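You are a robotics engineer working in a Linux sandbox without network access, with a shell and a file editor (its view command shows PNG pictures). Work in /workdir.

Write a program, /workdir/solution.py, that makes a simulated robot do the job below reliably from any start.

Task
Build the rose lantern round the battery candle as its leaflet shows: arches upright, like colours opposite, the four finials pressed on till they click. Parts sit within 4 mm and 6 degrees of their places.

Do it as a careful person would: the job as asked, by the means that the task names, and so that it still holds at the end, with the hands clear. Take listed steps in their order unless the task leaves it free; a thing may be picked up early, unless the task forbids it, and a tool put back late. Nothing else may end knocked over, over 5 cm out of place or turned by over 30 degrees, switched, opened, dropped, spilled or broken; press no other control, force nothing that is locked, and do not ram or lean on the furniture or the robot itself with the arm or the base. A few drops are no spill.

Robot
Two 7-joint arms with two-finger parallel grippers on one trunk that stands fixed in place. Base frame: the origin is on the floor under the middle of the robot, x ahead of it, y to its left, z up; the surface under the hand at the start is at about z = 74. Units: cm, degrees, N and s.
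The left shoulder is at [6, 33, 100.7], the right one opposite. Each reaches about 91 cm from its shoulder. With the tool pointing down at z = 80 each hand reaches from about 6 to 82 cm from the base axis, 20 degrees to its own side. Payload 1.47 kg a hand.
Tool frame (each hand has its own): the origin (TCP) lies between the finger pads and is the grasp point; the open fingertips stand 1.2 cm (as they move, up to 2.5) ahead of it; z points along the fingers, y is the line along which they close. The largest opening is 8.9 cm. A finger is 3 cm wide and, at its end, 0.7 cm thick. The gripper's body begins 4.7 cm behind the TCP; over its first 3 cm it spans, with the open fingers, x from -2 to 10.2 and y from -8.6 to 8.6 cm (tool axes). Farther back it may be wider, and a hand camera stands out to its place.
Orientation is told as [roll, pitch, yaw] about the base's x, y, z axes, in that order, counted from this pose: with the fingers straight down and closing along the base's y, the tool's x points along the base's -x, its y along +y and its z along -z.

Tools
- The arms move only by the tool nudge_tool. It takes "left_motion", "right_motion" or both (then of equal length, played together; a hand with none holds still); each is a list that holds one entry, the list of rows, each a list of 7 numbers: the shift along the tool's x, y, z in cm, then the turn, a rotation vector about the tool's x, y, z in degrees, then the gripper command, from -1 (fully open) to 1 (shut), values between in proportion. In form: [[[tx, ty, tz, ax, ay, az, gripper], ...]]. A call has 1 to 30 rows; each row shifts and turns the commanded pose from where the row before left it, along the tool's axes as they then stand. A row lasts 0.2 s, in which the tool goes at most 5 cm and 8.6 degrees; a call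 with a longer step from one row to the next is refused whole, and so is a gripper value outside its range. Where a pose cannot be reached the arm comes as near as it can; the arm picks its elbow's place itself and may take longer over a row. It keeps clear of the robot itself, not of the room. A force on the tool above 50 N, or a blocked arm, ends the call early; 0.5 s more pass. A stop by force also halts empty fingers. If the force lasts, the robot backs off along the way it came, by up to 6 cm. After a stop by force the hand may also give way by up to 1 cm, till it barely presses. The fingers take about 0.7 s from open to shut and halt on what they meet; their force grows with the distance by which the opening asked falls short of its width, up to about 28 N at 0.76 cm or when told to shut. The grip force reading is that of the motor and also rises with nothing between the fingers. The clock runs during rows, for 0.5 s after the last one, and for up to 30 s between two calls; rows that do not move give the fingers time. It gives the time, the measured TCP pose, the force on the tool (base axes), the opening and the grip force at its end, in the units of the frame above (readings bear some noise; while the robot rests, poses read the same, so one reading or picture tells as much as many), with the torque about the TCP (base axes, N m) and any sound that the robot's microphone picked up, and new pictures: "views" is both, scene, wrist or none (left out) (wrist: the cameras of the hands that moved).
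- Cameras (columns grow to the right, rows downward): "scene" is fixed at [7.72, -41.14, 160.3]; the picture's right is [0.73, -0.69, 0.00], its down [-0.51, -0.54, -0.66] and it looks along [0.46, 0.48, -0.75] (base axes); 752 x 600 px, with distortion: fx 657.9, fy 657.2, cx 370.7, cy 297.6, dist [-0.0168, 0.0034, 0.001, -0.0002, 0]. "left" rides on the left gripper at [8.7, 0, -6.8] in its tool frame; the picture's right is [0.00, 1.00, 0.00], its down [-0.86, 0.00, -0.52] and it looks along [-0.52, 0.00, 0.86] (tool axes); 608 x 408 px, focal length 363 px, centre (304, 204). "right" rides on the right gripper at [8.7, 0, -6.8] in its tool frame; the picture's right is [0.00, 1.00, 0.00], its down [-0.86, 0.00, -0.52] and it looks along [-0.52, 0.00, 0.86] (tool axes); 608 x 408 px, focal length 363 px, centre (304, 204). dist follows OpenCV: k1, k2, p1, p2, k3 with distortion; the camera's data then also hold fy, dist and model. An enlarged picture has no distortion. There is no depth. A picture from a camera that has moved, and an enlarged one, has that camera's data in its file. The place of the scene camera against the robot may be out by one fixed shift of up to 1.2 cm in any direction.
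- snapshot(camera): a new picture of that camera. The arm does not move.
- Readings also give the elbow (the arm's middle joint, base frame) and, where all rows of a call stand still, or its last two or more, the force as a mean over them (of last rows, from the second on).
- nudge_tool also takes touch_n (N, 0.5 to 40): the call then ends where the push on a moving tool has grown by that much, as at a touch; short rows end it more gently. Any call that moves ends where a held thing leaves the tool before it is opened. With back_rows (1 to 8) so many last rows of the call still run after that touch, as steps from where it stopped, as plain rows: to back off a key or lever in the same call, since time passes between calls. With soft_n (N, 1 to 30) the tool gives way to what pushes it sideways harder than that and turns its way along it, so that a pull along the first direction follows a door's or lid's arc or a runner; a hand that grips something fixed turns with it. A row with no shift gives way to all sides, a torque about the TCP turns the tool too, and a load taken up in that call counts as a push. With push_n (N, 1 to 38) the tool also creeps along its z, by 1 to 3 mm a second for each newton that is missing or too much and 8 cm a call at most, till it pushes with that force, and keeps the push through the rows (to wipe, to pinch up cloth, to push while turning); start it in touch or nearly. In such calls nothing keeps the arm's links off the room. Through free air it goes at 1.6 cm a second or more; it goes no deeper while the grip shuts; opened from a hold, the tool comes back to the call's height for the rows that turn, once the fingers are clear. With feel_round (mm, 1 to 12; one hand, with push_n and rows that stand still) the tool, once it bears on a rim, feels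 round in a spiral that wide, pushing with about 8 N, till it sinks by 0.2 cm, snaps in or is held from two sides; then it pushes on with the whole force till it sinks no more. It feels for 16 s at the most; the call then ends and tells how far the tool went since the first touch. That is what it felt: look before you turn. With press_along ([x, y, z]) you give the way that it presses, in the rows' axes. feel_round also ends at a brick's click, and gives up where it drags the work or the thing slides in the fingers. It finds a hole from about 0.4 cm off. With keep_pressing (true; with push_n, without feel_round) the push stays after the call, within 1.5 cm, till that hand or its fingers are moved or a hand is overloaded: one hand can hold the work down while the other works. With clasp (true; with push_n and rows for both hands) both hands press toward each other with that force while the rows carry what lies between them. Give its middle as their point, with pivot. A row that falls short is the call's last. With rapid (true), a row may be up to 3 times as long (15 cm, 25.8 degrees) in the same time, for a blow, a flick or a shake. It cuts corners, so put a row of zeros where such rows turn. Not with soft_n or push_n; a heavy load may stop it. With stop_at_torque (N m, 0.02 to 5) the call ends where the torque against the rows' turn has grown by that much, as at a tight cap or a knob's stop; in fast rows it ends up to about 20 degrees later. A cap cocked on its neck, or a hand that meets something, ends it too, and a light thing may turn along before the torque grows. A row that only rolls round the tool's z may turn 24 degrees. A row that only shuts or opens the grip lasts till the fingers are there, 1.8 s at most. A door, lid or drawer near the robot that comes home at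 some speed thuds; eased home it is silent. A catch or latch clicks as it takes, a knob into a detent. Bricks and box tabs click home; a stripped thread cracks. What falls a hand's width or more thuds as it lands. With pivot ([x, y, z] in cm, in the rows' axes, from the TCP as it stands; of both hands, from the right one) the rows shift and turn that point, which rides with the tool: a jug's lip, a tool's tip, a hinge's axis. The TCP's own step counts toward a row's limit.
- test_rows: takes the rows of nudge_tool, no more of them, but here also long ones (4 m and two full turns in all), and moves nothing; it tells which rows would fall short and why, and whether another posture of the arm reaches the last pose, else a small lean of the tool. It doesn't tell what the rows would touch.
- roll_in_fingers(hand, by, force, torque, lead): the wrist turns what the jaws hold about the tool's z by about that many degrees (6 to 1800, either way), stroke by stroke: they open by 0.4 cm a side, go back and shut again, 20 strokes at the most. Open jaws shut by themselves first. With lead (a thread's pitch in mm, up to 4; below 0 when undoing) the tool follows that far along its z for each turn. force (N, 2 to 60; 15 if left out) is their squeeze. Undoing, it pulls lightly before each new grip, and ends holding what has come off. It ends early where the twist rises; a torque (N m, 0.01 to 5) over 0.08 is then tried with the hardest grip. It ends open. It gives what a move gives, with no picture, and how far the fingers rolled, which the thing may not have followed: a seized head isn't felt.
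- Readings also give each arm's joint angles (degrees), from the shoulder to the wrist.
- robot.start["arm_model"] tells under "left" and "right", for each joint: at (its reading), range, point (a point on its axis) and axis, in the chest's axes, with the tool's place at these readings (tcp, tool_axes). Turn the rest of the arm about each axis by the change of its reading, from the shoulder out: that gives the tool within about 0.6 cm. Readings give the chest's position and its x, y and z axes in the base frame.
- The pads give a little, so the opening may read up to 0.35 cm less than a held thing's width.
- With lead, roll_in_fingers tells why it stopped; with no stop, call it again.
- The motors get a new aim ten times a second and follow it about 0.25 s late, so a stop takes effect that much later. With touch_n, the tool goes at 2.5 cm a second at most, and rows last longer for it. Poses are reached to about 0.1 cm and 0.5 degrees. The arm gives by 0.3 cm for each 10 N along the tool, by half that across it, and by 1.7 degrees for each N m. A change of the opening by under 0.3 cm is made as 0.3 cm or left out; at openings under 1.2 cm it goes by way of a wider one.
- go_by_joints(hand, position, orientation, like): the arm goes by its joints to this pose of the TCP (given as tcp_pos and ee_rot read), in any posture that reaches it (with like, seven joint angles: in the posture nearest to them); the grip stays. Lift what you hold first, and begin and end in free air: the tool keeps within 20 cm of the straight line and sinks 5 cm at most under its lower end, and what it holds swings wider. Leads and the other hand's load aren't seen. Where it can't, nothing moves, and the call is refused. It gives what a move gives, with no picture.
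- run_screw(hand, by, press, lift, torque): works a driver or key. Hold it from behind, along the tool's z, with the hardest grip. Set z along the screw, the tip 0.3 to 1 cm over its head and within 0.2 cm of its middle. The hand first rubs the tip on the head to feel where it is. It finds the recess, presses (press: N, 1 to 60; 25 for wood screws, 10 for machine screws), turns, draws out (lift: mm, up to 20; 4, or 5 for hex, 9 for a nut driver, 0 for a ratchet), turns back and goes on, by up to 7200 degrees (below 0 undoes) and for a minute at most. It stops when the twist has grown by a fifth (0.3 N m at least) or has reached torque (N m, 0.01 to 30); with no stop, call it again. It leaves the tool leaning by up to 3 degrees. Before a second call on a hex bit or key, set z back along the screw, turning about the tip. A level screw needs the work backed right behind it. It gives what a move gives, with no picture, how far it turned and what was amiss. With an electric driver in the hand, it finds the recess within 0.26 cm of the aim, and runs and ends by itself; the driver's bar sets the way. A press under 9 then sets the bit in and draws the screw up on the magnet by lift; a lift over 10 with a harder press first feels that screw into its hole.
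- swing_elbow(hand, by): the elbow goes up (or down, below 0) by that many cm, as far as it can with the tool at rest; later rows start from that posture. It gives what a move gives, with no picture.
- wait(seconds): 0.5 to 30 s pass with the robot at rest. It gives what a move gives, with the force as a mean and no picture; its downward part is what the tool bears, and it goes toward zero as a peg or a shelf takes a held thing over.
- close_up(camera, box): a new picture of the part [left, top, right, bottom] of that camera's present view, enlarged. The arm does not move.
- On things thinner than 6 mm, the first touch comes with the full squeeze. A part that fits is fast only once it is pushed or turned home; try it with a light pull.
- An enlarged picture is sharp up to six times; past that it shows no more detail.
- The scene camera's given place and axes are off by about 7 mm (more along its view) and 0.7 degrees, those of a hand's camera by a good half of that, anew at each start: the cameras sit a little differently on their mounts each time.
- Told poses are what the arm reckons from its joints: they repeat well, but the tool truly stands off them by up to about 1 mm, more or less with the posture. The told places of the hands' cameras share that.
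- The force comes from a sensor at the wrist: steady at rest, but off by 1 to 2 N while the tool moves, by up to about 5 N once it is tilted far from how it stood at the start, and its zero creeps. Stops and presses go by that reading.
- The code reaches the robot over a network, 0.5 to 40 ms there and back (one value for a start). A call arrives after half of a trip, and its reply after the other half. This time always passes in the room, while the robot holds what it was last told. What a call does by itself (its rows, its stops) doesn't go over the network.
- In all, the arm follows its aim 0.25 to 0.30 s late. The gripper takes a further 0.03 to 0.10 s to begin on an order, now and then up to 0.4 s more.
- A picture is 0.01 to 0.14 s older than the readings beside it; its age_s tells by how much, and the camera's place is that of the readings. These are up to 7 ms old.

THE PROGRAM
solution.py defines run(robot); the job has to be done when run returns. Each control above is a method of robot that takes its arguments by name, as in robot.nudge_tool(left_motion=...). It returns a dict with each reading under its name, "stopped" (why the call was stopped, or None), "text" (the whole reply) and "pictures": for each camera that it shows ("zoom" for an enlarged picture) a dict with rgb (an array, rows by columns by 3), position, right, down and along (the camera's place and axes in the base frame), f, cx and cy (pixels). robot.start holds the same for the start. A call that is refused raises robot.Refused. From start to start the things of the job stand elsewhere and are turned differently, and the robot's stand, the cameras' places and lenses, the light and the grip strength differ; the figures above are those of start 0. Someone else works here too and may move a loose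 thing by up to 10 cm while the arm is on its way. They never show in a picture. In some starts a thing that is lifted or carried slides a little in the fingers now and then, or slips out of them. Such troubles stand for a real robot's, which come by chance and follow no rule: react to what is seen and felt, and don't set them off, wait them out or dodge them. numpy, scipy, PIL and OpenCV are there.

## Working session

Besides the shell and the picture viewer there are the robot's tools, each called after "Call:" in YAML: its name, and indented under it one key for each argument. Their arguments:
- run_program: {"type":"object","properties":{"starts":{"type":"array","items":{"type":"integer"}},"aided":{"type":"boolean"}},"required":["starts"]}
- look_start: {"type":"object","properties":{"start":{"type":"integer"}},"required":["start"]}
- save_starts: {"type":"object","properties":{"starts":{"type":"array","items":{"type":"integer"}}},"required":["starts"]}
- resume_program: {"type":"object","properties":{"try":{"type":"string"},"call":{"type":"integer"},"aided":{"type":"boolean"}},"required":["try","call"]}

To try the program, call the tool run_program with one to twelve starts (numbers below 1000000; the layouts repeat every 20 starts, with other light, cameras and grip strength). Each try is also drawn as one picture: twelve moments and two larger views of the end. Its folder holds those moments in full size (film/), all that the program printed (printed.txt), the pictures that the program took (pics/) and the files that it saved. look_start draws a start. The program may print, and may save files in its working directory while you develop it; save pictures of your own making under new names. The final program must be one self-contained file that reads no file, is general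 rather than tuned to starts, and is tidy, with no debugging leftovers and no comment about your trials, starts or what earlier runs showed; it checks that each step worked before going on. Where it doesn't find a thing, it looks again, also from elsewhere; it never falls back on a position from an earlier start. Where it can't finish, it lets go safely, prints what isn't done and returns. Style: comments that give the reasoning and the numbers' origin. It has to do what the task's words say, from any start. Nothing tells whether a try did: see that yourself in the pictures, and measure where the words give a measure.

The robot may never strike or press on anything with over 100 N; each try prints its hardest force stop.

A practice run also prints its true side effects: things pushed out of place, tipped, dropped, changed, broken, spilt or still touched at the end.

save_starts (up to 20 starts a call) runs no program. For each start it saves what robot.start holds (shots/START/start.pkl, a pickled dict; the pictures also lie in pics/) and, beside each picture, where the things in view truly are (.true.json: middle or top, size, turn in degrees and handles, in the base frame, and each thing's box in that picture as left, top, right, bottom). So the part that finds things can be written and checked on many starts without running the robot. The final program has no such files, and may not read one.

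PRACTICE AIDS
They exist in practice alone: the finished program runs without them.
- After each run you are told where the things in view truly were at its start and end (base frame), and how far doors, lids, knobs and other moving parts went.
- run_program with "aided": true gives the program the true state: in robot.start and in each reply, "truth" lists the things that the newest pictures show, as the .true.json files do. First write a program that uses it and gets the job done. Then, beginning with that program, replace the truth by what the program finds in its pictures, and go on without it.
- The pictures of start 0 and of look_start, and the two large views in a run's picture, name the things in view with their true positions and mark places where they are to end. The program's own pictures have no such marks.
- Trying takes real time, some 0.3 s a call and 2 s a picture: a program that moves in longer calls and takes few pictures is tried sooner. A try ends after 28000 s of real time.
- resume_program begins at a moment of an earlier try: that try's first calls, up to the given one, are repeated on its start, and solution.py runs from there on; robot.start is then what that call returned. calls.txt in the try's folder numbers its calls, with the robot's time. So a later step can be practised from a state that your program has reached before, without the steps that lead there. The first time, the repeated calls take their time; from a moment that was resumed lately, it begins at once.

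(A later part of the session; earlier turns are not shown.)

```bash
cd /workdir && cat src/d_vision.py
```

```text
# ---------------------------------------------------------------- seeing

def hidden(eye, points, boxes):
    """Whether a box lies between the eye and each point. Boxes shrink a hair so as not to hide their own faces."""
    result = np.zeros(len(points), bool)
    for pose, half in boxes:
        start, way = (eye - pose.p) @ pose.R, (points - eye) @ pose.R + 1e-9
        a, b = (0.02 - half - start) / way, (half - 0.02 - start) / way
        enter, leave = np.minimum(a, b).max(1), np.maximum(a, b).min(1)
        result |= (enter < leave) & (enter < 1) & (leave > 0)
    return result


class View:
    """A picture of a hand's camera."""

    def __init__(self, picture, hand, hands):
        u, _, v = np.linalg.svd(np.stack([picture["right"], picture["down"], picture["along"]], 1))
        self.told, self.hand = Pose(picture["position"], u @ v), hand
        self.f, self.centre = picture["f"], np.array([picture["cx"], picture["cy"]]) - 0.5
        self.rgb = picture["rgb"].astype(np.float32)
        self.size = np.array(self.rgb.shape[1::-1])
        self.slack = np.zeros(6)    # what the arm stands off its reading in this posture
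        self.hands = [(h.pose @ box, half) for h in hands for box, half in hand_boxes(h.opening, h is not hand)]
        self.masks = {}

    @property
    def camera(self):
        off = self.hand.mount + self.slack
        return self.told @ Pose(off[:3], from_rotvec(off[3:]))

    def pixels(self, points):
        seen = self.camera.inverse().at(points)
        return self.centre + self.f * seen[..., :2] / np.maximum(seen[..., 2:], 0.1)

    def on_level(self, pixels, z):
        """Where the rays of these pixels meet that height."""
        camera, flat = self.camera, (np.asarray(pixels) - self.centre) / self.f
        rays = np.concatenate([flat, np.ones_like(flat[..., :1])], -1) @ camera.R.T
        return camera.p + rays * (z - camera.p[2]) / np.minimum(rays[..., 2:], -0.01)

    def shows(self, points, boxes=()):
        uv = self.pixels(points)
        return (uv > 3).all(1) & (uv < self.size - 4).all(1) & ~hidden(self.camera.p, points, [*self.hands, *boxes])

    def mask(self, colour):
        """1 where the picture has that colour. Bounds lie midway between the kit's measured hues and saturations."""
        if not self.masks:
            balanced = cv2.GaussianBlur(self.rgb, (0, 0), 0.8) * self.hand.balance.astype(np.float32)
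            hue, sat, value = cv2.split(cv2.cvtColor(balanced, cv2.COLOR_RGB2HSV))
            r, g, b = cv2.split(balanced / np.maximum(value, 1)[..., None])
            hue = wrap(hue)
            grid = np.stack(np.meshgrid(*(np.arange(2, n, 4) for n in self.size)), -1)
            free = ~hidden(self.camera.p, self.on_level(grid, TABLE).reshape(-1, 3), self.hands)
            free = cv2.erode(free.reshape(grid.shape[:2]).astype(np.uint8), np.ones((3, 3)))
            self.masks = {name: mask.astype(np.float32) for name, mask in dict(
                free=cv2.resize(free, tuple(self.size), interpolation=cv2.INTER_NEAREST),
                teal=(r - b < -0.05) & (g - b > -0.07) & (sat < 0.22) & (value > 85),
                dark=(value < 102) & (sat < 0.25),
                pale=(value > 112) & (sat < 0.24) & (r - b > -0.04) & (r - g < 0.11),
                white=(value > 115) & (sat < 0.24) & (r - b > -0.02) & (r - g < 0.11),
                pink=(np.abs(hue + 12) < 18) & (sat > 0.13) & (sat < 0.42) & (value > 70),
                wood=(np.abs(hue - 35) < 12) & (sat > 0.22) & (sat < 0.62) & (value > 40),
                gold=(np.abs(hue - 43) < 9) & (sat > 0.47) & (value > 45),
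                red=(np.abs(hue + 9) < 14) & (sat > 0.45),
                green=(np.abs(hue - 150) < 22) & (sat > 0.27) & (value < 130)).items()}
        return self.masks[colour]


def sample(image, pixels):
    return cv2.remap(image, pixels.astype(np.float32), None, cv2.INTER_LINEAR)


class Freedom:
    """Parts that move as one in a fit, by about so many cm and degrees along and about a frame's axes."""

    def __init__(self, parts, shift, swing, frame=None):
        self.parts, self.frame = parts, frame or parts[0].pose
        self.sigma = np.r_[shift, np.radians(swing)]
        self.moved = np.zeros(6)

    def move(self, by):
        frame = self.frame @ Pose(by[:3], from_rotvec(by[3:]))
        for part in self.parts:
            part.pose = frame @ self.frame.inverse() @ part.pose
        self.frame, self.moved = frame, self.moved + by


class Edges:
    """A part's edges in one view: the contrast along short lines across them, and how poses would shift them."""
    STEPS = np.arange(-24, 25)
    SPAN = 18    # steps that make up the reach

    def __init__(self, view, part, frame, boxes, reach):
        camera = view.camera
        edges = part.shape.edges(part.pose.inverse().at(camera.p))
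        points, ways = part.pose.at(edges[:, :3]), edges[:, 3:] @ part.pose.R.T
        shown = view.shows(points, boxes) & (np.abs((unit(points - camera.p) * ways).sum(1)) < 0.99)
        points, ways, self.part, self.count = points[shown], ways[shown], part, shown.sum()
        if not self.count:
            return
        self.at, seen = view.pixels(points), camera.inverse().at(points)
        along = unit(view.pixels(points + 0.01 * ways) - self.at)
        self.across = along[:, ::-1] * [1, -1]
        self.scale = view.f / np.median(seen[:, 2])    # pixels per cm
        self.step = max(reach * self.scale, 2.2) / self.SPAN
        lines = self.at[:, None] + self.step * self.STEPS[:, None] * self.across[:, None]
        image = cv2.GaussianBlur(view.rgb, (0, 0), max(0.6 * self.step, 0.4))
        profile = np.mean([sample(image, lines + k * max(self.step, 1) * along[:, None]) for k in range(-2, 3)], 0)
        width = max(0.6 / self.step, 1.0)
        slope = ndimage.gaussian_filter1d(profile, width, axis=1, order=1, mode="nearest")
        self.contrast = np.linalg.norm(slope, axis=2) * width * 2.5    # about the height of a sharp step
        # An edge counts only with the part's colour beside it, and a faint one nearly as much as a strong one.
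        own = ndimage.maximum_filter1d(sample(view.mask(part.shape.colour), lines + 0), 2 * int(3 * width) + 1)
        self.merit = (0.25 + 0.75 * own) * self.contrast / (self.contrast + 10)
        self.merit *= ((lines > 1) & (lines < view.size - 2)).all(2)
        pull = np.c_[self.across, -(self.across * seen[:, :2]).sum(1) / seen[:, 2]] * view.f / seen[:, 2:]
        self.by_camera = -np.c_[pull, np.cross(seen, pull)]
        pull = pull @ camera.R.T @ frame.R
        self.by_part = np.c_[pull, np.cross(frame.inverse().at(points), pull)]

    def score(self, moves):
        k = np.clip(np.rint(moves @ self.by_part.T / self.step), self.STEPS[0], self.STEPS[-1]).astype(int)
        return self.merit[np.arange(self.count), k - self.STEPS[0]].sum(1)

    def nearest(self):
        """How many pixels each edge lies off the model, and that edge's merit."""
        c, rows = self.contrast, np.arange(self.count)
        peaks = self.merit[:, 1:-1] * (c[:, 1:-1] >= c[:, :-2]) * (c[:, 1:-1] > c[:, 2:])
        k = (peaks * np.exp(-(self.STEPS[1:-1] / self.SPAN) ** 2)).argmax(1) + 1
        a, b, d = c[rows, k - 1], c[rows, k], c[rows, k + 1]
        fine = np.clip(0.5 * (a - d) / np.minimum(a - 2 * b + d, -1e-6), -1, 1)
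        return (self.STEPS[k] + fine) * self.step, peaks[rows, k - 1]


def fit(views, freedoms, others=(), reach=0.8, slack=0.03, calibrate=False):
    """Moves the parts till their edges lie on those in the pictures; gives each part's share of edges found.

    A random search within the reach (cm) finds the right edges, then robust least squares settles on them.
    slack is how far a camera may stand off its reading; with calibrate its mount is fitted too.
    """
    parts = [part for freedom in freedoms for part in freedom.parts]
    chance = np.random.default_rng(0)

    def measure(chosen, within):
        boxes = [box for part in {*parts, *others} for box in part.boxes(solid=True)]
        found = [(i, j, Edges(view, part, freedom.frame, boxes, within)) for i, view in enumerate(views)
                 for j, freedom in enumerate(chosen) for part in freedom.parts]
        return [entry for entry in found if entry[2].count]

    for freedom, within in itertools.product(freedoms, (reach, reach / 2.5)):
        edges = [entry[2] for entry in measure([freedom], within)]
        if not edges:
            continue
        best, spread = np.zeros(6), freedom.sigma * within / reach
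        for _ in range(5):
            moves = np.vstack([best, best + spread * chance.standard_normal((700, 6))])
            cost = (((freedom.moved + moves) / freedom.sigma) ** 2).sum(1)
            best = moves[(sum(e.score(moves) for e in edges) / sum(e.count for e in edges) - 0.004 * cost).argmax()]
            spread = spread * 0.55
        freedom.move(best)

    slack = np.broadcast_to(slack, len(views))
    sigma = np.concatenate([f.sigma for f in freedoms] + [[s] * 3 + [s / 35] * 3 for s in slack]
                           + [[0.4] * 3 + [0.008] * 3 if calibrate else [1e-6] * 6])    # the mount's stated error
    for within in (0.3, 0.2, 0.12, 0.07) if calibrate else (0.14, 0.08, 0.06):
        entries = measure(freedoms, within)
        if not entries:
            return dict.fromkeys(parts, 0.0)
        rows = []
        for i, j, e in entries:
            J = np.zeros((e.count, len(sigma) // 6, 6))
            J[:, j], J[:, len(freedoms) + i], J[:, -1] = e.by_part, e.by_camera, e.by_camera
            rows.append(np.c_[J.reshape(e.count, -1), np.transpose(e.nearest()), np.full(e.count, e.step * e.SPAN)])
        rows = np.vstack(rows)
        J, (off, merit, span) = rows[:, :-3], rows[:, -3:].T
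        so_far = np.concatenate([f.moved for f in freedoms] + [v.slack for v in views] + [views[0].hand.mount * calibrate])
        change = np.zeros(len(sigma))
        for tolerance in (0.8, 0.5, 0.35, 0.25):
            weight = (merit / (0.2 * span) / (1 + ((off - J @ change) / (tolerance * span)) ** 2)) ** 2 / 2
            change = np.linalg.solve(J.T @ (J * weight[:, None]) + np.diag(sigma ** -2.0),
                                     J.T @ (weight * off) - so_far / sigma ** 2)
        change = change.reshape(-1, 6)
        for freedom, by in zip(freedoms, change):
            freedom.move(by)
        for view, by in zip(views, change[len(freedoms):]):
            view.slack += by
        views[0].hand.mount += change[-1]

    tally = {part: np.array([0.0, 4.0]) for part in parts}    # a part that hardly shows gets a low share
    for _, _, e in measure(freedoms, 0.1):
        off, merit = e.nearest()
        tally[e.part] += ((np.abs(off) < 0.6 + 0.035 * e.scale) & (merit > 0.3)).sum(), e.count
    return {part: found / count for part, (found, count) in tally.items()}


# ---------------------------------------------------------------- finding

CELL = 0.25    # the maps' grain
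GROUND = np.stack(np.meshgrid(np.arange(20, 96, CELL), np.arange(-62, 52, CELL), [0.0], indexing="ij"), -1)[:, :, 0]


def map_index(points):
    """Column and row in a map."""
    return (points - GROUND[0, 0])[..., 1::-1] / CELL


def level_map(views, colour, heights):
    """For each spot over the table, the share of the looks at these heights that show the colour."""
    hits, looks = 0, 1e-3
    for view, z in itertools.product(views, heights):
        uv = view.pixels(GROUND + z * Z)
        hits = hits + sample(view.mask(colour) * view.mask("free"), uv)
        looks = looks + sample(view.mask("free"), uv)
    return (hits / looks).astype(np.float32)


def mean_at(level, offsets):
    """The map's mean over these offsets from each spot."""
    k = np.rint(np.asarray(offsets)[:, :2] / CELL).astype(int)
    half = np.abs(k).max()
    kernel = np.zeros((2 * half + 1,) * 2, np.float32)
    np.add.at(kernel, tuple((k + half).T), 1 / len(k))
    return cv2.filter2D(level, -1, kernel, borderType=cv2.BORDER_CONSTANT)


def circle(radius):
    return np.array([turn(Z, a)[:, 0] * radius for a in range(0, 360, 15)])


def best_spots(scores, yaws, least, apart, z):
    """Upright poses at the peaks of score maps (one for each yaw), the best first."""
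    scores = np.array(scores)
    top, poses = scores.max(0), []
    while top.max() > least and len(poses) < 12:
        # The middle of the peak's plateau.
        i = np.unravel_index(top.argmax(), top.shape)
        p = GROUND[(top > top[i] - 0.03) & (flat_distance(GROUND, GROUND[i]) < 1.2)].mean(0)
        poses.append(upright(p + z * Z, yaws[scores[:, i[0], i[1]].argmax()]))
        top[flat_distance(GROUND, p) < apart] = 0
    return poses


def find_squares(views, z, half, window):
    """Dark squares whose top is at that height, with a window, without one, or either (None)."""
    dark, yaws = level_map(views, "dark", [z]), np.arange(0, 90, 5)
    side = np.c_[np.ones(9), np.linspace(-1, 1, 9), np.zeros(9)]
    rims = [np.vstack([side @ turn(Z, yaw + a).T for a in (0, 90, 180, 270)]) for yaw in yaws]
    middle = mean_at(dark, circle(2.6))
    odd = 0 if window is None else 0.6 * (middle if window else 1 - middle)
    return best_spots([mean_at(dark, rim * (half - 0.5)) - 0.7 * mean_at(dark, rim * (half + 0.7)) - odd
                       for rim in rims], yaws, 0.35, 9, z)


def find_candles(views):
    z = TABLE + TRAY_FLOOR
    pale = level_map(views, "pale", [z + CANDLE_BODY - 0.3])
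    return best_spots([mean_at(pale, circle(1.4)) - 1.5 * mean_at(pale, circle(2.8))], [0], 0.4, 4, z)


def find_posts(views):
    z = TABLE + RACK_FLOOR
    wood = level_map(views, "wood", z + np.array([3, 5, 7, 9, 11])) - 0.3 * level_map(views, "wood", [z + 15])
    return best_spots([mean_at(wood, circle(0.4)) - mean_at(wood, circle(2.6))], [0], 0.4, 3.5, z)


def find_panels(views, colour):
    """The plain rim of a panel: its top and, lower down, its two sides."""
    z, yaws = TABLE + RACK_FLOOR, np.arange(0, 180, 4)
    top, sides = level_map(views, colour, [z + PANEL_HIGH - 0.5]), level_map(views, colour, z + np.array([4, 6, 8]))
    top = 0.6 * top - 0.3 * level_map(views, colour, [z + PANEL_HIGH + 2])
    ways = [turn(Z, yaw)[:, 0] for yaw in yaws]
    return best_spots([mean_at(top, np.outer(np.linspace(-3.6, 3.6, 15), way))
                       + 0.4 * mean_at(sides, np.outer([-3.6, 3.6], way)) for way in ways], yaws, 0.33, 6, z)


def find_finials(views):
    """Only their places: which way they point takes a closer look."""
    gold = level_map(views, "gold", [TABLE + 1.1])
    return best_spots([mean_at(gold, circle(0.45)) - 0.8 * mean_at(gold, circle(1.9))], [0], 0.45, 1.6, TABLE)


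def find_patches(views, colour, z):
    """The map's spots [n, 3] of each patch of that colour that is bigger than a hand."""
    level = cv2.morphologyEx((level_map(views, colour, [z]) > 0.3).astype(np.uint8), cv2.MORPH_OPEN, np.ones((3, 3)))
    labels, count = ndimage.label(cv2.morphologyEx(level, cv2.MORPH_CLOSE, np.ones((5, 5))))
    return [spots for spots in (GROUND[labels == i + 1] for i in range(count)) if len(spots) * CELL ** 2 > 45]


def keep_to_table(views):
    """Blanks what lies beyond the table's edges: the floor has the posts' colour."""
    table = np.zeros(GROUND.shape[:2], np.float32)
    spots = np.vstack([GROUND[0, :1], *find_patches(views, "teal", TABLE)])
    cv2.fillConvexPoly(table, cv2.convexHull(map_index(spots[1:] if len(spots) > 1 else spots).astype(np.int32)), 1)
    for view in views:
        pixels = np.stack(np.meshgrid(*map(np.arange, view.size)), -1)
        view.mask("free")[:] *= sample(table, map_index(view.on_level(pixels, TABLE)))


def box_round(spots, high):
    (x, y), size, yaw = cv2.minAreaRect(spots[:, :2].astype(np.float32))
    return upright([x, y, TABLE + high / 2], yaw), np.r_[size, high] / 2


def leaflet_box(spots):
    """The leaflet's board is 42 cm wide and 30 long, and leans back by about 30 degrees from the patch's near side."""
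    hull = cv2.convexHull(spots[:, :2].astype(np.float32), clockwise=False)[:, 0]
    hull = cv2.approxPolyDP(hull[:, None], 0.8, True)[:, 0]
    a, b = max(zip(hull, np.roll(hull, -1, 0)), key=lambda side: side[0][1] - side[1][1] - side[0][0])
    foot = upright(np.r_[(a + b) / 2, TABLE], heading(a - b) - 90)
    half = np.array([3, max(np.linalg.norm(a - b) / 2, 21), 16])
    return foot @ Pose(0 * Z, turn(Y, 26)) @ Pose([half[0], 0, half[2]]), half


def find_scenery(views, rack_at):
    """Boxes for what stands about (leaflet, rack, shirts, the tray's rim), and for the tray's floor."""
    boxes, floors = [], []
    for spots in find_patches(views, "white", TABLE + 0.5):
        if spots[:, 0].min() > 60 and np.ptp(spots[:, 1]) > 28:
            boxes.append(leaflet_box(spots))
        else:
            boxes.append(box_round(spots, 2 if flat_distance(spots.mean(0), rack_at) < 15 else 6.5))
    for spots in find_patches(views, "pink", TABLE + RAIL_TOP):
        pose, half = box_round(spots, RAIL_TOP)
        if np.abs(half[:2] - 12).max() < 2.5:    # the tray is 25 by 23 cm
            floors.append(box_round(spots, TRAY_FLOOR))
            for axis, s in itertools.product((X, Y), (-1, 1)):
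                boxes.append((pose @ Pose(s * axis * (half - 0.4)), half * (1 - axis) + 0.25 * axis))
    return boxes, floors


def lying(shape, ground):
    """A long part on its side, its middle over the ground pose, pointing along that pose's x."""
    low, high = shape.corners().min(0), shape.corners().max(0)
    return ground @ Pose([-high[2] / 2, 0, -low[0]], turn(Y, 90))


def finial_pose(view, near, floor):
    """The finial nearest to that spot, standing or lying, whichever outline covers its gold best; or None."""
    scale = view.f / np.linalg.norm(near - view.camera.p)
    grain = min(16 / scale, 1)    # 16 px a cm are enough here
    gold = cv2.resize(view.mask("gold") * view.mask("free"), None, fx=grain, fy=grain, interpolation=cv2.INTER_AREA)
    gold = ndimage.binary_fill_holes(cv2.morphologyEx(gold, cv2.MORPH_CLOSE, np.ones((5, 5))) > 0.5)
    labels, count = ndimage.label(gold)
    blobs = [(np.argwhere(labels == i + 1)[:, ::-1].mean(0), labels == i + 1) for i in range(count)]
    blobs = [(view.on_level((at + 0.5) / grain - 0.5, floor + 0.9), at, blob) for at, blob in blobs
             if blob.sum() > 1.2 * (scale * grain) ** 2]
    if not blobs:
        return None
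    spot, at, blob = min(blobs, key=lambda entry: flat_distance(entry[0], near))
    rings = np.array([circle(r) + z * Z for r, z in FINIAL.lathes[0]])
    best = (0.7, None)
    for pose in [upright(spot - 0.9 * Z)] + [lying(FINIAL, upright(spot - 0.9 * Z, yaw)) for yaw in range(0, 360, 10)]:
        for _ in range(2):    # the second time with the outline's middle on the blob's
            outline, uv = np.zeros(blob.shape, np.uint8), (view.pixels(pose.at(rings)) + 0.5) * grain - 0.5
            for pair in np.concatenate([uv[:-1], uv[1:]], 1):
                cv2.fillConvexPoly(outline, cv2.convexHull(np.rint(16 * pair).astype(np.int32)), 1, cv2.LINE_8, 4)
            middle = np.argwhere(outline)[:, ::-1].mean(0) if outline.any() else at
            pose = pose.moved(spot - view.on_level((middle + 0.5) / grain - 0.5, spot[2]))
        overlap = (blob & (outline > 0)).sum() / (blob | (outline > 0)).sum()
        best = max(best, (overlap, pose), key=lambda entry: entry[0])
    return best[1]
```

```bash
cd /workdir && cat src/f_cell.py src/g_job.py
```

```text
# ---------------------------------------------------------------- what stands where

KIT = {CANDLE: 1, POST: 4, RED: 2, GREEN: 2, CROWN: 1, FINIAL: 4}
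TABLE_BOX = (Pose([60, 0, TABLE - 10.6]), np.array([42, 120, 10.0]))    # 6 mm low: fingertips work close to it
SHELF_BOX = (Pose([100, 0, 140]), np.array([22, 120, 20.0]))
UNSEEN = [(Pose([60, 0, TABLE]), np.array([42, 120, 17.0])), (Pose([95, 0, TABLE]), np.array([15, 120, 28.0]))]


class Cell:
    """The robot and what it knows of the table."""

    def __init__(self, robot):
        self.robot, self.reply = robot, robot.start
        self.hands = []
        self.hands += [Hand(self, "left"), Hand(self, "right")]
        self.scenery, self.floors, self.bare = UNSEEN, [], None
        self.plinth, self.rack_at = None, None
        self.loose, self.mounted = [], {}    # mounted: each part's place in the plinth's frame

    def note(self, reply):
        self.reply = reply
        return reply

    def lantern(self):
        return [self.plinth, *self.mounted] if self.plinth else []

    def standing(self):
        return self.lantern() + self.loose

    def obstacles(self, but=None):
        return [TABLE_BOX, SHELF_BOX, *self.scenery,
                *(box for part in self.standing() if part is not but for box in part.boxes())]

    def floor_at(self, p):
        inside = clearance(np.r_[p[:2], TABLE + 0.2, 0][None], self.floors) < 0
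        return TABLE + TRAY_FLOOR * inside

    def lantern_freedom(self, shift=0.2, swing=1.0):
        return Freedom(self.lantern(), [shift, shift, 0.08], [0.15, 0.15, swing])

    def begin(self):
        """Both hands go up, back from the leaflet, and into the posture that the plans assume."""
        for hand in self.hands:
            hand.go(hand.aim.at_height(max(hand.aim.p[2], 104)), 3)
            hand.go(Pose([min(hand.aim.p[0], 40), hand.aim.p[1], 106], hand.aim.R), 3)
        for hand in sorted(self.hands, key=lambda hand: -abs(hand.aim.p[1])):
            hand.rest()

    def look_round(self, round_):
        """Three pictures from each empty hand, 40 cm over the table; from other places in each round."""
        views, (dx, dy) = [], [(0, 0), (2, 5), (-2, -6), (3, -3)][round_ % 4]
        strip = GROUND[(np.abs(GROUND[..., 0] - 38) < 6) & (np.abs(GROUND[..., 1]) < 30)][::7] + TABLE * Z
        for hand in self.hands:
            if hand.load:
                continue
            hand.other.rest()
            hand.grip(FULL_OPEN)
            own = []
            for x, y, yaw, tilt in ((51, 3, -25, 33), (58, 25, 0, 40), (46, 29, 0, 27)):
                hand.travel(Pose([x + dx, (y + dy) * hand.sign, 104], tool_axes(180 + yaw * hand.sign, tilt)))
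                own.append(hand.look())
            # The strip along the table's near edge is mostly bare: its colour tells the camera's cast and gain.
            table = [sample(view.rgb, view.pixels(strip)[None])[0][view.shows(strip)] for view in own]
            hand.balance = np.array([135, 150, 150]) / np.median(np.vstack(table), 0)
            views += own
        keep_to_table(views)
        return views

    def calibrate(self, hand):
        """Finds how the camera sits on its mount: only the right answer shows the plinth in one place from all sides."""
        hand.other.rest()
        p, views = self.plinth.pose.p, []
        outward = heading(p - hand.arm.shoulder)
        for yaw, tilt, away in ((0, 35, 17), (75, 12, 12), (115, 25, 19), (-115, 25, 19), (-75, 12, 12), (0, 5, 11)):
            # Nearest to the wished view among those in reach and clear of things; the plinth shows between the fingers.
            choices = [(more + 2 * far, Pose(p - (away + far) * R[:, 2] - 2 * R[:, 0], R))
                       for more in (0, 10, 20, 30) for far in (0, 3, 6, 10)
                       for R in [tool_axes(outward + 180 + yaw * (1 - more / 50), tilt + more * (tilt < 30))]]
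            tools = [tool for _, tool in choices]
            cost = effort(hand, tools, hand.balls() + [0, 0, 0, 1.5], 0, self.obstacles()) + [c / 10 for c, _ in choices]
            if np.isfinite(cost.min()):
                hand.travel(tools[cost.argmin()])
                views.append(hand.look(self.plinth.corners()))
        poses = []
        for view in views:    # each on its own first, since the mount may be out by more than the edges' spacing
            part = Part(PLINTH, self.plinth.pose)
            if fit([view], [Freedom([part], [0.6, 0.6, 0.2], [0.4, 0.4, 2])], self.loose, reach=1.5)[part] < 0.5:
                raise Trouble("the plinth isn't where it was")
            poses.append(part.pose)
        # In each view, mount and plinth together must account for the offset seen.
        A = np.vstack([np.hstack([view.camera.R, -np.eye(3)]) for view in views])
        b = np.concatenate([self.plinth.pose.p - pose.p for pose in poses])
        x = np.linalg.solve(A.T @ A + np.diag([0.02] * 3 + [0.001, 0.001, 0.5]), A.T @ b)
        hand.mount[:3] += x[:3]
        self.plinth.pose = upright(self.plinth.pose.p + x[3:], poses[0].yaw)
        share = fit(views, [self.lantern_freedom()], self.loose, reach=0.3, calibrate=True)[self.plinth]
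        if len(views) < 3 or share < 0.7:
            raise Trouble(f"the {hand.side} camera's views of the plinth don't agree")

    def verified(self, views, parts, shift, swing):
        """Fits parts that move as one in the three views that show them best; gives the first one's share."""
        corners = parts[0].corners()
        best = sorted(views, key=lambda v: flat_distance(v.camera.p, corners.mean(0)) / 60 - v.shows(corners).mean())[:3]
        for view in best:
            view.slack[:] = 0
        others = [part for part in self.standing() if part.shape is not parts[0].shape or part in self.mounted]
        shares = fit(best, [Freedom(parts, shift, swing)], others, reach=1.2, slack=0.08)
        return np.mean(list(shares.values()))

    def find_plinth(self, views):
        """By the plinth's top or, once that is covered, by the crown's; what is mounted tells which way round."""
        crown = [slot for part, slot in self.mounted.items() if part.shape is CROWN]
        top = TABLE + PLINTH_HIGH
        poses = find_squares(views, top + crown[0].p[2] + CROWN_THICK, 6, True) if crown \
            else find_squares(views, top, 6.5, None if self.mounted else False)
        before, best = self.plinth, (0.4, None)
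        self.plinth = None
        for pose in poses[:3]:
            for turned in alike(PLINTH, pose.at_height(top)) if self.mounted else [pose]:
                parts = [Part(PLINTH, turned)] + [Part(part.shape, turned @ slot) for part, slot in self.mounted.items()]
                share = self.verified(views, parts, [0.5, 0.5, 0.05], [0.1, 0.1, 3])
                if before:
                    share += 0.03 * np.cos(np.radians(turned.yaw - before.pose.yaw))
                best = max(best, (share, parts[0].pose), key=lambda entry: entry[0])
        self.plinth = before
        if best[1] is None:
            raise Trouble("the plinth isn't to be seen")
        self.plinth = before or Part(PLINTH, None)
        self.plinth.pose = best[1]
        for part, slot in self.mounted.items():
            part.pose = best[1] @ slot

    def missing(self, shape):
        used = [*self.mounted, *(hand.load for hand in self.hands if hand.load)]
        return KIT[shape] - sum(part.shape is shape for part in used)

    def find_loose(self, views):
        """Of each kind, the likeliest parts that aren't yet mounted or held."""
        finders = {POST: (find_posts, [0.7, 0.7, 12], 0.55),
                   RED: (lambda views: find_panels(views, "red"), [2, 0.5, 3], 0.45),
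                   GREEN: (lambda views: find_panels(views, "green"), [2, 0.5, 3], 0.45),
                   CROWN: (lambda views: [pose.moved(-CROWN_THICK * Z) for pose in
                                          find_squares(views, TABLE + RAIL_TOP + CROWN_THICK, 6, True)], [0.5, 0.5, 3], 0.55),
                   CANDLE: (find_candles, [0.3, 0.3, 1], 0.55)}
        self.loose = []
        for shape, (finder, swing, least) in finders.items():
            found = []
            for pose in finder(views) if self.missing(shape) else ():
                if self.in_the_open(pose.p, shape):
                    part = Part(shape, pose)
                    found.append((self.verified(views, [part], [0.4, 0.4, 0.15], swing), part))
            found.sort(key=lambda entry: -entry[0])
            self.loose += [part for share, part in found[:self.missing(shape)] if share > least]
            if shape is GREEN:
                racked = [part.pose.p for part in self.loose]
                self.rack_at = np.mean(racked, 0) if racked else self.rack_at
                self.scenery, self.floors = find_scenery(views, self.rack_at)
        flames = [part.pose.p for part in self.standing() if part.shape is CANDLE]
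        spots = [pose.p for pose in find_finials(views)
                 if self.in_the_open(pose.p, FINIAL) and all(flat_distance(pose.p, p) > 2 for p in flames)]
        self.loose += [Part(FINIAL, upright(np.r_[p[:2], self.floor_at(p)])) for p in spots[:self.missing(FINIAL)]]

    def in_the_open(self, p, shape):
        """Not a mounted part, nor a picture on the leaflet or the rose on the shirt."""
        if self.mounted and np.abs(self.plinth.pose.inverse().at(p)[:2]).max() < 6.5:
            return False
        tall = [(pose, half) for pose, half in self.scenery if half[2] > 3 and self.scenery is not UNSEEN]
        return all(clearance(np.r_[p[:2], z, 0][None], tall) > 0 for z in TABLE + np.arange(1, 26, 3))

    def survey(self, round_=0):
        views = self.look_round(round_)
        self.find_plinth(views)
        self.find_loose(views)
        self.bare = level_map(views, "teal", [TABLE])
        return views


# ---------------------------------------------------------------- the job

SHOULDER = POST_SHOULDER - SOCKET_DEEP    # the crown's seat, over the plinth's top
SIDES = [turn(Z, a) for a in (0, 90, 180, 270)]
PLACES = {CANDLE: [Pose(-RECESS_DEEP * Z)],
          POST: [Pose(corner - SOCKET_DEEP * Z) for corner in CORNERS],
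          RED: [Pose(R @ (4.5 * Y), R) for R in SIDES],
          GREEN: [Pose(R @ (4.5 * Y), R) for R in SIDES],
          CROWN: [Pose(SHOULDER * Z)],
          FINIAL: [Pose(corner + (SHOULDER + CROWN_THICK) * Z) for corner in CORNERS]}
PIN = POST_LONG - POST_SHOULDER
# How far over its seat a part meets the opening that it has to find.
MOUTH = {CANDLE: RECESS_DEEP, POST: SOCKET_DEEP, RED: SHOULDER, GREEN: SHOULDER, CROWN: PIN, FINIAL: PIN - CROWN_THICK}
PANELS = (RED, GREEN)


class Builder(Cell):
    """Takes the parts and sets them in."""

    def open_places(self, shape):
        taken = [slot.p for part, slot in self.mounted.items() if part.shape is shape or {part.shape, shape} == {*PANELS}]
        places = [slot for slot in PLACES[shape] if all(flat_distance(slot.p, p) > 1 for p in taken)]
        if shape is RED and taken:    # like colours opposite
            places = [slot for slot in places if flat_distance(slot.p, -taken[0]) < 1]
        return places

    def seats(self, shape):
        return [pose for slot in self.open_places(shape) for pose in alike(shape, slot)]

    @staticmethod
    def hover(shape):
        return MOUTH[shape] + (PIN + 0.4 if shape in PANELS else 0.9)

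    def choose(self, parts, grips, targets, rise, extra=0.0):
        """The easiest hand, part and grip with which one of the targets can be served: (cost, hand, part, pose, grip)."""
        options = [(np.inf, None, None, None, None)]
        for hand, grip in itertools.product(self.hands, grips):
            here = []
            for part in parts:
                poses = alike(part.shape, part.pose)
                cost = effort(hand, [pose @ grip.pose for pose in poses], grip.balls, 5, self.obstacles(part))
                here.append((cost.min(), part, poses[cost.argmin()]))
            cost, part, pose = min(here, key=lambda entry: entry[0])
            if np.isfinite(cost):
                there = effort(hand, [t @ grip.pose for t in targets], grip.balls, rise, self.obstacles(part)) + extra
                options.append((cost + there.min() + grip.cost, hand, part, pose, grip))
        return min(options, key=lambda entry: entry[0])

    def pick(self, hand, part, pose, grip):
        """Looks once more from just short of the part, takes it and lifts it."""
        part.pose = pose
        hand.other.rest()
        hand.grip(grip.opening)
        back = max(finger_tip(grip.opening) - grip.pose.inverse().at(part.shape.corners())[:, 2].min() + 1.3, 4)
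        for _ in range(3):
            hand.travel(backed_off(part.pose @ grip.pose, back))
            before = part.pose
            share = fit([hand.look(part.corners())], [self.resting(part)], self.standing())[part]
            if share < 0.5:
                raise Trouble(f"the {part.name} isn't where it was seen")
            if np.linalg.norm(part.pose.p - before.p) < 0.4 and angle_of(part.pose.R.T @ before.R) < 6:
                break
        tool = part.pose @ grip.pose
        if hand.follow(between(hand.aim, backed_off(tool, back - 1), 0.4)
                       + between(backed_off(tool, back - 1), tool, 0.4), touch_n=7):
            hand.go(backed_off(tool, back))
            raise Trouble(f"the fingers met something on their way to the {part.name}")
        hand.grip(0)
        if not max(grip.width - 0.4, 0.08) < hand.opening < grip.width + 0.3:
            hand.grip(grip.opening)
            hand.go(backed_off(tool, back))
            raise Trouble(f"the fingers didn't get the {part.name}")
        self.loose.remove(part)
        hand.load, hand.hold, hand.held = part, grip.pose.inverse(), grip
        if hand.shift(2.6 * Z, 0.5, touch_n=12):
            raise Trouble(f"the {part.name} is caught on something")

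    @staticmethod
    def resting(part):
        """A part at rest keeps its height and stands or lies level; only in the rack it leans a little."""
        lean = 1.5 if part.shape in (POST, *PANELS) else 0.4
        yaw = 0.01 if part.shape in (CANDLE, FINIAL) and stands(part.pose) else 5
        frame = part.pose if stands(part.pose) else Pose(part.middle)
        return Freedom([part], [0.3, 0.3, 0.06], [lean, 0.4 if part.shape in PANELS else lean, yaw], frame)

    @staticmethod
    def in_hand(hand):
        """The pads fix a part across them; along them it may have slid or turned."""
        hand.load.pose = hand.pose @ hand.hold
        roll = 1.5 if hand.load.shape in (CROWN, CANDLE, FINIAL) else 0.4
        return Freedom([hand.load], [0.25, 0.04, 0.25], [roll, 3, 0.5], hand.pose @ Pose(Z))

    def observe(self, hand, points):
        """The other hand's picture of a held panel's face: its own camera sees only its edge."""
        other, panel, target = hand.other, hand.load.pose, points.mean(0)
        tools, costs = [], []
        for bearing, slope, away in itertools.product(range(0, 360, 15), (38, 50, 60), (25, 32, 40)):
            R = tool_axes(bearing + 180, slope - 69)    # the target shows 10 degrees above the picture's middle
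            eye = target + away * turn(Z, bearing) @ turn(Y, -slope) @ X
            facing = abs(turn(Z, bearing)[:, 0] @ panel.R[:, 1])
            if facing > 0.4:
                tools.append(Pose(eye - R @ CAMERA_AT, R))
                costs.append(4 * (1 - facing) + slope / 30 + away / 15)
        cost = effort(other, tools, other.balls() + [0, 0, 0, 1.6], 1, self.obstacles()) + costs
        cost[other.gap_to_other(tools, other.arm.solve(tools)[0]) < 6] = np.inf
        for i in np.argsort(cost)[:6]:
            try:
                if np.isfinite(cost[i]):
                    return other.travel(tools[i])
            except Trouble:
                continue
        raise Trouble("there is no place to watch the panel from")

    def line_up(self, hand, seat):
        """Measures the held part against the lantern in the same pictures and corrects, till they agree."""
        part, shape = hand.load, hand.load.shape
        for _ in range(4):
            free = self.in_hand(hand)
            mouth = self.plinth.pose.at(np.vstack([CORNERS * 1.25, CORNERS * 1.25 + [0, 0, PIN]]) + seat.p[2] * Z + MOUTH[shape] * Z)
            points = np.vstack([part.corners(), mouth])
            views = [hand.look(points)]
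            if shape in PANELS:
                if _ == 0:
                    self.observe(hand, points)
                views.append(hand.other.look(points))
            shares = fit(views, [self.lantern_freedom(), free], self.loose, slack=[0.04, 0.15][:len(views)])
            if np.mean([shares[p] for p in self.lantern()]) < 0.35:
                raise Trouble("the lantern isn't where it was seen")
            if shares[part] < 0.4:
                raise Trouble(f"the {part.name} can't be made out in the fingers")
            hand.hold = hand.pose.inverse() @ part.pose
            goal = self.plinth.pose @ seat @ hand.hold.inverse()
            over = goal.moved(self.hover(shape) * Z)
            if np.linalg.norm(over.p - hand.pose.p) < 0.3 and angle_of(over.R.T @ hand.pose.R) < 1:
                break
            hand.go(over, 0.5)
        return goal

    def lower(self, hand, goal, mouth):
        """Lowers the part till it touches, slowly where it may; gives its height over the seat."""
        hand.go(goal.moved((mouth + 0.5) * Z), 0.3)
        for height, step in ((max(mouth - 0.5, 0.3), 0.07), (0.3, 0.3), (-0.6, 0.06)):
            if hand.go(goal.moved(height * Z), step, touch_n=5):
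                break
            trace(hand, goal)
        trace(hand, goal)
        return hand.pose.p[2] - goal.p[2]

    def release(self, hand):
        part, grip = hand.load, hand.held
        part.pose, hand.load = hand.pose @ hand.hold, None
        hand.grip(grip.opening)
        back = max(finger_tip(grip.opening) - hand.hold.at(part.shape.corners())[:, 2].min() + 1.3, 4)
        hand.go(backed_off(hand.aim, back), 1.0)
        return part

    def mount(self, hand):
        shape = hand.load.shape
        seats = self.seats(shape)
        cost = effort(hand, [self.plinth.pose @ seat @ hand.hold.inverse() for seat in seats], hand.held.balls,
                      self.hover(shape), self.obstacles())
        if not np.isfinite(cost.min()):
            raise Trouble(f"no place for the {hand.load.name} is in reach")
        seat = seats[cost.argmin()]
        hand.other.rest()
        hand.travel((self.plinth.pose @ seat @ hand.hold.inverse()).moved(self.hover(shape) * Z))
        for _ in range(3):
            goal = self.line_up(hand, seat)
            if self.lower(hand, goal, MOUTH[shape]) < 0.4:
                break
            hand.go(goal.moved(self.hover(shape) * Z), 0.5)
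        else:
            raise Trouble(f"the {hand.load.name} doesn't go in")
        part = self.release(hand)
        part.pose = self.plinth.pose @ seat
        share = fit([hand.look(self.plinth.corners())],
                    [self.lantern_freedom(), Freedom([part], [0.1, 0.1, 0.15], [1, 1, 1.5])], self.loose)[part]
        self.mounted[part] = self.plinth.pose.inverse() @ part.pose
        off = seat.inverse() @ self.mounted[part]
        print('   mounted', part.name, 'share %.2f' % share, off.p.round(2), np.degrees(to_rotvec(off.R)).round(1))

    def add(self, shape):
        hand = next((hand for hand in self.hands if hand.load), None)
        if not hand:
            parts = [part for part in self.loose if part.shape is shape]
            if not parts:
                raise Trouble(f"no {NAMES[shape]} is to be seen")
            cost, hand, *how = self.choose(parts, STANDING_GRIPS[shape],
                                           [self.plinth.pose @ seat for seat in self.seats(shape)], self.hover(shape))
            if not hand:
                raise Trouble(f"no {NAMES[shape]} can be reached")
            self.pick(hand, *how)
        self.mount(hand)

    def prepare(self):
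        self.begin()
        views = self.look_round(0)
        self.find_plinth(views)
        self.find_loose(views)
        for hand in reversed(self.hands):
            self.calibrate(hand)
        self.find_loose(views)
        self.bare = level_map(views, "teal", [TABLE])


def run(robot):
    job = Builder(robot)
    job.prepare()
    for shape in (CANDLE, POST, POST, POST, POST):
        job.add(shape)
    for hand in job.hands:
        hand.rest()
```

```bash
cd /workdir && cat dev/hook.py dev/off.py dev/mk.py dev/mont.py; cat runs/012_start4/printed.txt; ls runs/012_start4/pics
```

```text
# ======== DEV ONLY ========
import pickle as _pk, traceback as _tb, base64 as _b64, zlib as _zl, time as _time
_N=[0]
class _Rec:
    def __init__(s,r):
        s._r=r; s.start=dict(r.start); s.Refused=r.Refused
        if _STATE: s.start['arm_model']=_STATE['arm_model']; _N[0]=_STATE['call']
    def __getattr__(s,n):
        def f(**kw):
            _N[0]+=1
            try: o=getattr(s._r,n)(**kw)
            except s._r.Refused as e:
                print('   [%d] REFUSED'%_N[0],n,e); raise
            if n=='test_rows' and 'every row' not in o['text']: print('   [%d] test:'%_N[0],o['text'][:400].split('(',1)[-1][:90].replace('\n',' | '))
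            extra={a:b for a,b in o.items() if not a.startswith(('left_','right_','chest','time_s','text','pictures','truth','stopped','every row','left joints','right joints'))}
            if n not in('test_rows','snapshot','close_up') and (o['stopped'] or extra): print('   [%d] t=%s'%(_N[0],o.get('time_s')),n,o['stopped'],extra)
            return o
        return f
def trace(hand,goal):
    print('   [%d] at'%_N[0],(hand.pose.p-goal.p).round(2),'rot',np.degrees(to_rotvec(hand.pose.R@goal.R.T)).round(1),'F',hand.reading('ft_force'),'w',hand.opening)
_vi=View.__init__
def _vinit(s,*a):
    _vi(s,*a); s.n=_N[0]
View.__init__=_vinit
_fit=fit; _FITS=[]
def _pp(p): return (p.p.copy(),p.R.copy())
def fit(views,freedoms,others=(),**kw):
    parts=[p for f in freedoms for p in f.parts]; before={p:p.pose for p in parts}
    rec=dict(n=_N[0],kw=kw,views=[dict(n=v.n,side=v.hand.side,mount=v.hand.mount.copy(),balance=v.hand.balance,slack=v.slack.copy(),hands=[(_pp(p),h) for p,h in v.hands]) for v in views],
        free=[dict(parts=[(p.name,_pp(p.pose)) for p in f.parts],frame=_pp(f.frame),sigma=f.sigma) for f in freedoms],others=[(p.name,_pp(p.pose)) for p in others if p not in parts])
    out=_fit(views,freedoms,others,**kw)
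    if not _QUIET[0] or kw.get('calibrate'):
        _FITS.append(rec)
        print('   [%d] fit'%_N[0],' | '.join('%s %s %s %s'%(f.parts[0].name,'/'.join('%d'%(100*out[p]) for p in f.parts),f.moved[:3].round(2),np.degrees(f.moved[3:]).round(1)) for f in freedoms))
    return out
_QUIET=[0]
def _wrap(cls,name,quiet=False,before=None,after=None):
    f=getattr(cls,name)
    def g(s,*a,**k):
        if before: before(s,*a)
        _QUIET[0]+=quiet
        try: r=f(s,*a,**k)
        except Trouble as e:
            if not hasattr(e,'said'): e.said=1; print('   [%d] trouble in %s: %s'%(_N[0],name,e))
            raise
        finally: _QUIET[0]-=quiet
        if after: after(s,r,*a)
        return r
    setattr(cls,name,g)
def _ps(p): return '%s(%.1f,%.1f,%.1f|%d)'%(p.name,*p.pose.p,p.pose.yaw)
def _save(s,*a):
    st=dict(call=_N[0],arm_model=s.robot.start['arm_model'],hands=[dict(aim=_pp(h.aim),asked=h.asked,mount=h.mount,balance=h.balance) for h in s.hands],scenery=[(_pp(p),h) for p,h in s.scenery],floors=[(_pp(p),h) for p,h in s.floors],
      bare=(s.bare*255).astype(np.uint8),plinth=_pp(s.plinth.pose),rack_at=s.rack_at,loose=[(p.name,_pp(p.pose)) for p in s.loose],mounted=[(p.name,_pp(p.pose),_pp(t)) for p,t in s.mounted.items()])
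    if not any(h.load for h in s.hands): _STATES[_N[0]]=_b64.b64encode(_zl.compress(_pk.dumps(st)))
    print('== [%d] t=%s add %s'%(_N[0],s.reply.get('time_s'),NAMES[a[0]]))
_STATES={}
def _restore(s):
    st=_STATE; by={v:k for k,v in NAMES.items()}
    for h,d in zip(s.hands,st['hands']): h.aim=Pose(*d['aim']); h.asked=d['asked']; h.mount=d['mount']; h.balance=d['balance']
    s.scenery=[(Pose(*p),h) for p,h in st['scenery']]; s.floors=[(Pose(*p),h) for p,h in st['floors']]; s.bare=st['bare']/np.float32(255)
    s.plinth=Part(PLINTH,Pose(*st['plinth'])); s.rack_at=st['rack_at']; s.loose=[Part(by[n],Pose(*p)) for n,p in st['loose']]
    s.mounted={Part(by[n],Pose(*p)):Pose(*t) for n,p,t in st['mounted']}
_wrap(Cell,'find_loose',True,after=lambda s,r,*a:print('   [%d] found'%_N[0],_ps(s.plinth),' '.join(_ps(p) for p in s.loose)))
_wrap(Cell,'find_plinth',True)
_wrap(Cell,'calibrate',True,after=lambda s,r,h:print('   mount',h.side,h.mount[:3].round(2),np.degrees(h.mount[3:]).round(2),s.plinth.pose.p.round(2)))
_wrap(Builder,'add',before=_save)
_wrap(Builder,'pick',before=lambda s,h,p,pose,g:print('   pick',h.side,_ps(p),'tool yaw %d tilt %d'%((pose@g.pose).yaw,np.degrees(np.arcsin((pose@g.pose).R[2,0])))))
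_wrap(Builder,'mount')
def _post(h,r,g,*a):
    q=np.degrees(h.arm.solve([g])[0][0]); d=h.reading('joint angles')
    if np.abs(q-d).max()>25: print('   [%d] posture'%_N[0],h.side,g.p.round(),d.round(),'plan',q.round())
_wrap(Hand,'travel',after=_post)
_STATE=None
#STATE
if _STATE: Builder.prepare=_restore
_run=run
def run(robot):
    np.set_printoptions(suppress=True,linewidth=200)
    t0=_time.process_time()
    try: _run(_Rec(robot))
    except Exception: print(_tb.format_exc())
    finally:
        print('cpu %.0f s'%(_time.process_time()-t0))
        with open('rec.pkl','wb') as f: _pk.dump(dict(fits=_FITS,states=_STATES),f)
import sys; sys.path.insert(0,'/workdir/dev')
from data import *
exec(''.join(open('/workdir/src/'+f).read() for f in ('a_base.py','c_shapes.py','d_vision.py')))
class FH:
    def __init__(s,side): s.side=side; s.mount=np.zeros(6); s.balance=np.ones(3); s.opening=8.89; s.pose=None
def mkview(p,h,opening=8.89):
    u,_,v=np.linalg.svd(np.stack([p['right'],p['down'],p['along']],1)); ua,_,va=np.linalg.svd(CAMERA_AXES)
    h.pose=Pose(p['position'],u@v)@Pose(CAMERA_AT,ua@va).inverse(); h.opening=opening
    return View(p,h,[h])
def sviews(k):
    S=survey(k); out=[]
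    g=np.stack(np.meshgrid(np.arange(32,45.),np.arange(-30,30.),[74.]),-1).reshape(-1,3)
    for s in S:
        h=FH(s); vs=[mkview(p,h) for p in S[s]]
        h.balance=np.array([135,150,150])/np.median(np.vstack([sample(v.rgb,v.pixels(g[v.shows(g)])[None])[0] for v in vs if v.shows(g).any()]),0)
        out+=vs
    return out
def draw(view,parts,others=(),scale=1):
    im=np.clip(view.rgb*1.25,0,255).astype(np.uint8); im=cv2.resize(im,None,fx=scale,fy=scale,interpolation=cv2.INTER_CUBIC)
    boxes=[b for p in {*parts,*others} for b in p.boxes(True)]
    for p in parts:
        e=Edges(view,p,p.pose,boxes,.1)
        if not e.count: continue
        off,m=e.nearest(); ok=(np.abs(off)<.6+.035*e.scale)&(m>.3)
        for uv,o in zip(e.at,ok): cv2.circle(im,tuple(np.rint(((uv+.5)*scale-.5)*16).astype(int)),16,(0,255,0) if o else (255,0,255),-1,cv2.LINE_AA,4)
    return im
def sheet(ims,cols,out='/workdir/tmp/a.png'):
    ims=list(ims)+[ims[0]*0]*(-len(ims)%cols)
    Image.fromarray(np.vstack([np.hstack(ims[i:i+cols]) for i in range(0,len(ims),cols)])).save(out)
"""mk.py [final | RUN CALL]: builds solution.py"""
import sys,glob,pickle
s=''.join(open(f).read() for f in sorted(glob.glob('/workdir/src/[a-g]_*.py')))
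if sys.argv[1:]!=['final']:
    h=open('/workdir/dev/hook.py').read()
    if len(sys.argv)>2:
        st=pickle.load(open('/workdir/runs/%s/rec.pkl'%sys.argv[1],'rb'))['states'][int(sys.argv[2])]
        h=h.replace('#STATE','_STATE=_pk.loads(_zl.decompress(_b64.b64decode(%r)))'%st)
    s+=h
open('/workdir/solution.py','w').write(s); compile(s,'s','exec')
import sys
from PIL import Image, ImageDraw
def mont(out,files,cols=2,scale=1.0):
    ims=[Image.open(f).convert('RGB') for f in files]
    ims=[i.resize((int(i.width*scale),int(i.height*scale)),Image.LANCZOS) for i in ims]
    w=max(i.width for i in ims);h=max(i.height for i in ims)
    rows=(len(ims)+cols-1)//cols
    W=Image.new('RGB',(w*cols,h*rows))
    for k,i in enumerate(ims):
        W.paste(i,(w*(k%cols),h*(k//cols)))
        ImageDraw.Draw(W).text((w*(k%cols)+3,h*(k//cols)+3),files[k][-28:],fill=(255,255,0))
    W.save(out)
if __name__=='__main__':
    mont(sys.argv[1],sys.argv[4:],int(sys.argv[2]),float(sys.argv[3]))
   [19] found plinth(66.8,2.3,76.4|22) post(60.0,16.9,74.5|0) post(70.1,17.1,74.4|0) post(54.9,17.0,74.5|0) post(65.0,17.1,74.4|0) red panel(65.0,27.1,75.1|89) red panel(54.9,27.1,74.7|89) green panel(60.1,27.1,74.9|89) green panel(70.0,27.1,74.8|89) crown(67.0,-16.1,75.5|0) candle(67.3,-26.8,74.4|0) finial(39.5,-8.5,74.0|0) finial(57.8,-22.2,74.4|0) finial(52.2,-25.0,74.4|0) finial(56.4,-12.9,74.4|0)
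   [32] fit plinth 98 [-0.01  0.   -0.07] [0.  0.  0.2]
   mount right [0.54 0.28 0.5 ] [ 0.2   0.29 -0.13] [67.02  2.2  76.21]
   [48] fit plinth 99 [-0.   -0.01  0.01] [ 0.1 -0.   0.2]
   mount left [ 0.09 -0.07  0.31] [-0.07  0.01 -0.26] [66.74  2.27 76.23]
   [48] found plinth(66.7,2.3,76.2|23) post(65.1,16.9,74.4|0) post(60.0,16.8,74.3|0) post(55.0,16.9,74.3|0) post(70.1,17.0,74.3|0) red panel(65.0,27.1,74.9|-269) red panel(55.0,27.0,74.6|-269) green panel(70.1,27.1,74.7|89) green panel(60.0,27.1,74.6|-269) crown(67.0,-16.8,75.1|0) candle(67.1,-27.5,74.2|0) finial(57.7,-22.8,74.4|0) finial(56.4,-13.5,74.4|0) finial(52.2,-24.9,74.4|0) finial(39.8,-9.5,74.0|0)
== [48] t=70.8 add candle
   pick right candle(67.1,-27.5,74.2|0) tool yaw -89 tilt 0
   [52] fit candle 68 [ 0.04 -0.07 -0.01] [-0. -0.  0.]
   [57] fit plinth 95 [ 0.18 -0.13 -0.03] [-0.   0.  -0.1] | candle 27 [-0.1  -0.03 -0.02] [-0.4 -0.5  0. ]
   [57] trouble in mount: the candle can't be made out in the fingers
Traceback (most recent call last):
  File "solution.py", line 1445, in run
    try: _run(_Rec(robot))
         ~~~~^^^^^^^^^^^^^
  File "solution.py", line 1361, in run
    job.add(shape)
    ~~~~~~~^^^^^^^
  File "solution.py", line 1407, in g
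    try: r=f(s,*a,**k)
           ~^^^^^^^^^^
  File "solution.py", line 1344, in add
    self.mount(hand)
    ~~~~~~~~~~^^^^^^
  File "solution.py", line 1407, in g
    try: r=f(s,*a,**k)
           ~^^^^^^^^^^
  File "solution.py", line 1319, in mount
    goal = self.line_up(hand, seat)
  File "solution.py", line 1281, in line_up
    raise Trouble(f"the {part.name} can't be made out in the fingers")
<run_path>.Trouble: the candle can't be made out in the fingers

cpu 15 s
000_left.json
000_left.png
000_right.json
000_right.png
000_scene.json
000_scene.png
010_left.json
010_left.png
012_left.json
012_left.png
014_left.json
014_left.png
018_right.json
018_right.png
020_right.json
020_right.png
023_right.json
023_right.png
026_zoom.json
026_zoom.png
028_zoom.json
028_zoom.png
031_zoom.json
031_zoom.png
035_zoom.json
035_zoom.png
037_zoom.json
037_zoom.png
040_zoom.json
040_zoom.png
045_zoom.json
045_zoom.png
047_zoom.json
047_zoom.png
050_zoom.json
050_zoom.png
054_zoom.json
054_zoom.png
057_zoom.json
057_zoom.png
060_zoom.json
060_zoom.png
065_zoom.json
065_zoom.png
072_zoom.json
072_zoom.png
```

```bash
cd /workdir && tail -22 runs/012_start4/calls.txt | cut -c1-200; cat runs/012_start4/pics/072_zoom.json; cat dev/data.py; python dev/mont.py tmp/a.png 2 1 runs/012_start4/pics/065_zoom.png runs/012_start4/pics/072_zoom.png
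```

```text
36 54.7 s close_up
37 57.5 s go_by_joints
38 57.5 s close_up
39 59.0 s go_by_joints
40 59.0 s close_up
41 64.6 s go_by_joints
42 65.6 s go_by_joints
43 65.7 s close_up
44 66.8 s go_by_joints
45 68.1 s go_by_joints
46 68.1 s close_up
47 70.8 s go_by_joints
48 70.8 s close_up
49 78.0 s go_by_joints
50 79.2 s nudge_tool
51 82.1 s go_by_joints
52 82.2 s close_up
53 85.2 s nudge_tool
54 86.3 s nudge_tool
55 88.1 s nudge_tool
56 91.0 s go_by_joints
57 91.0 s close_up
{"position": [74.72, 5.84, 86.86], "right": [0.396, -0.9182, -0.0008], "down": [-0.7864, -0.3396, 0.5159], "along": [-0.474, -0.2037, -0.8566], "f": 449.6, "cx": 300.3, "cy": 155.0, "age_s": 0.075}import json,glob,numpy as np
from PIL import Image
def pic(f):
    d=json.load(open(f[:-4]+'.json')); d['rgb']=np.array(Image.open(f).convert('RGB')); d['file']=f; return d
def survey(k):
    r=glob.glob('/workdir/runs/00[89]_start%d'%k)[0]
    return {s:[pic(f) for f in sorted(glob.glob(r+'/pics/*_%s.png'%s))[1:]] for s in('left','right')}
def truth(k):
    out={}
    for f in glob.glob('/workdir/shots/%d/pics/*.true.json'%k):
        for t in json.load(open(f))['things']: out[(t['name'],tuple(t['centre']))]=t
    return list(out.values())
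def px(p,P):
    R=np.stack([p['right'],p['down'],p['along']],1); C=(np.array(P)-p['position'])@R
    return np.array([p['cx'],p['cy']])-.5+p['f']*C[...,:2]/C[...,2:]
```

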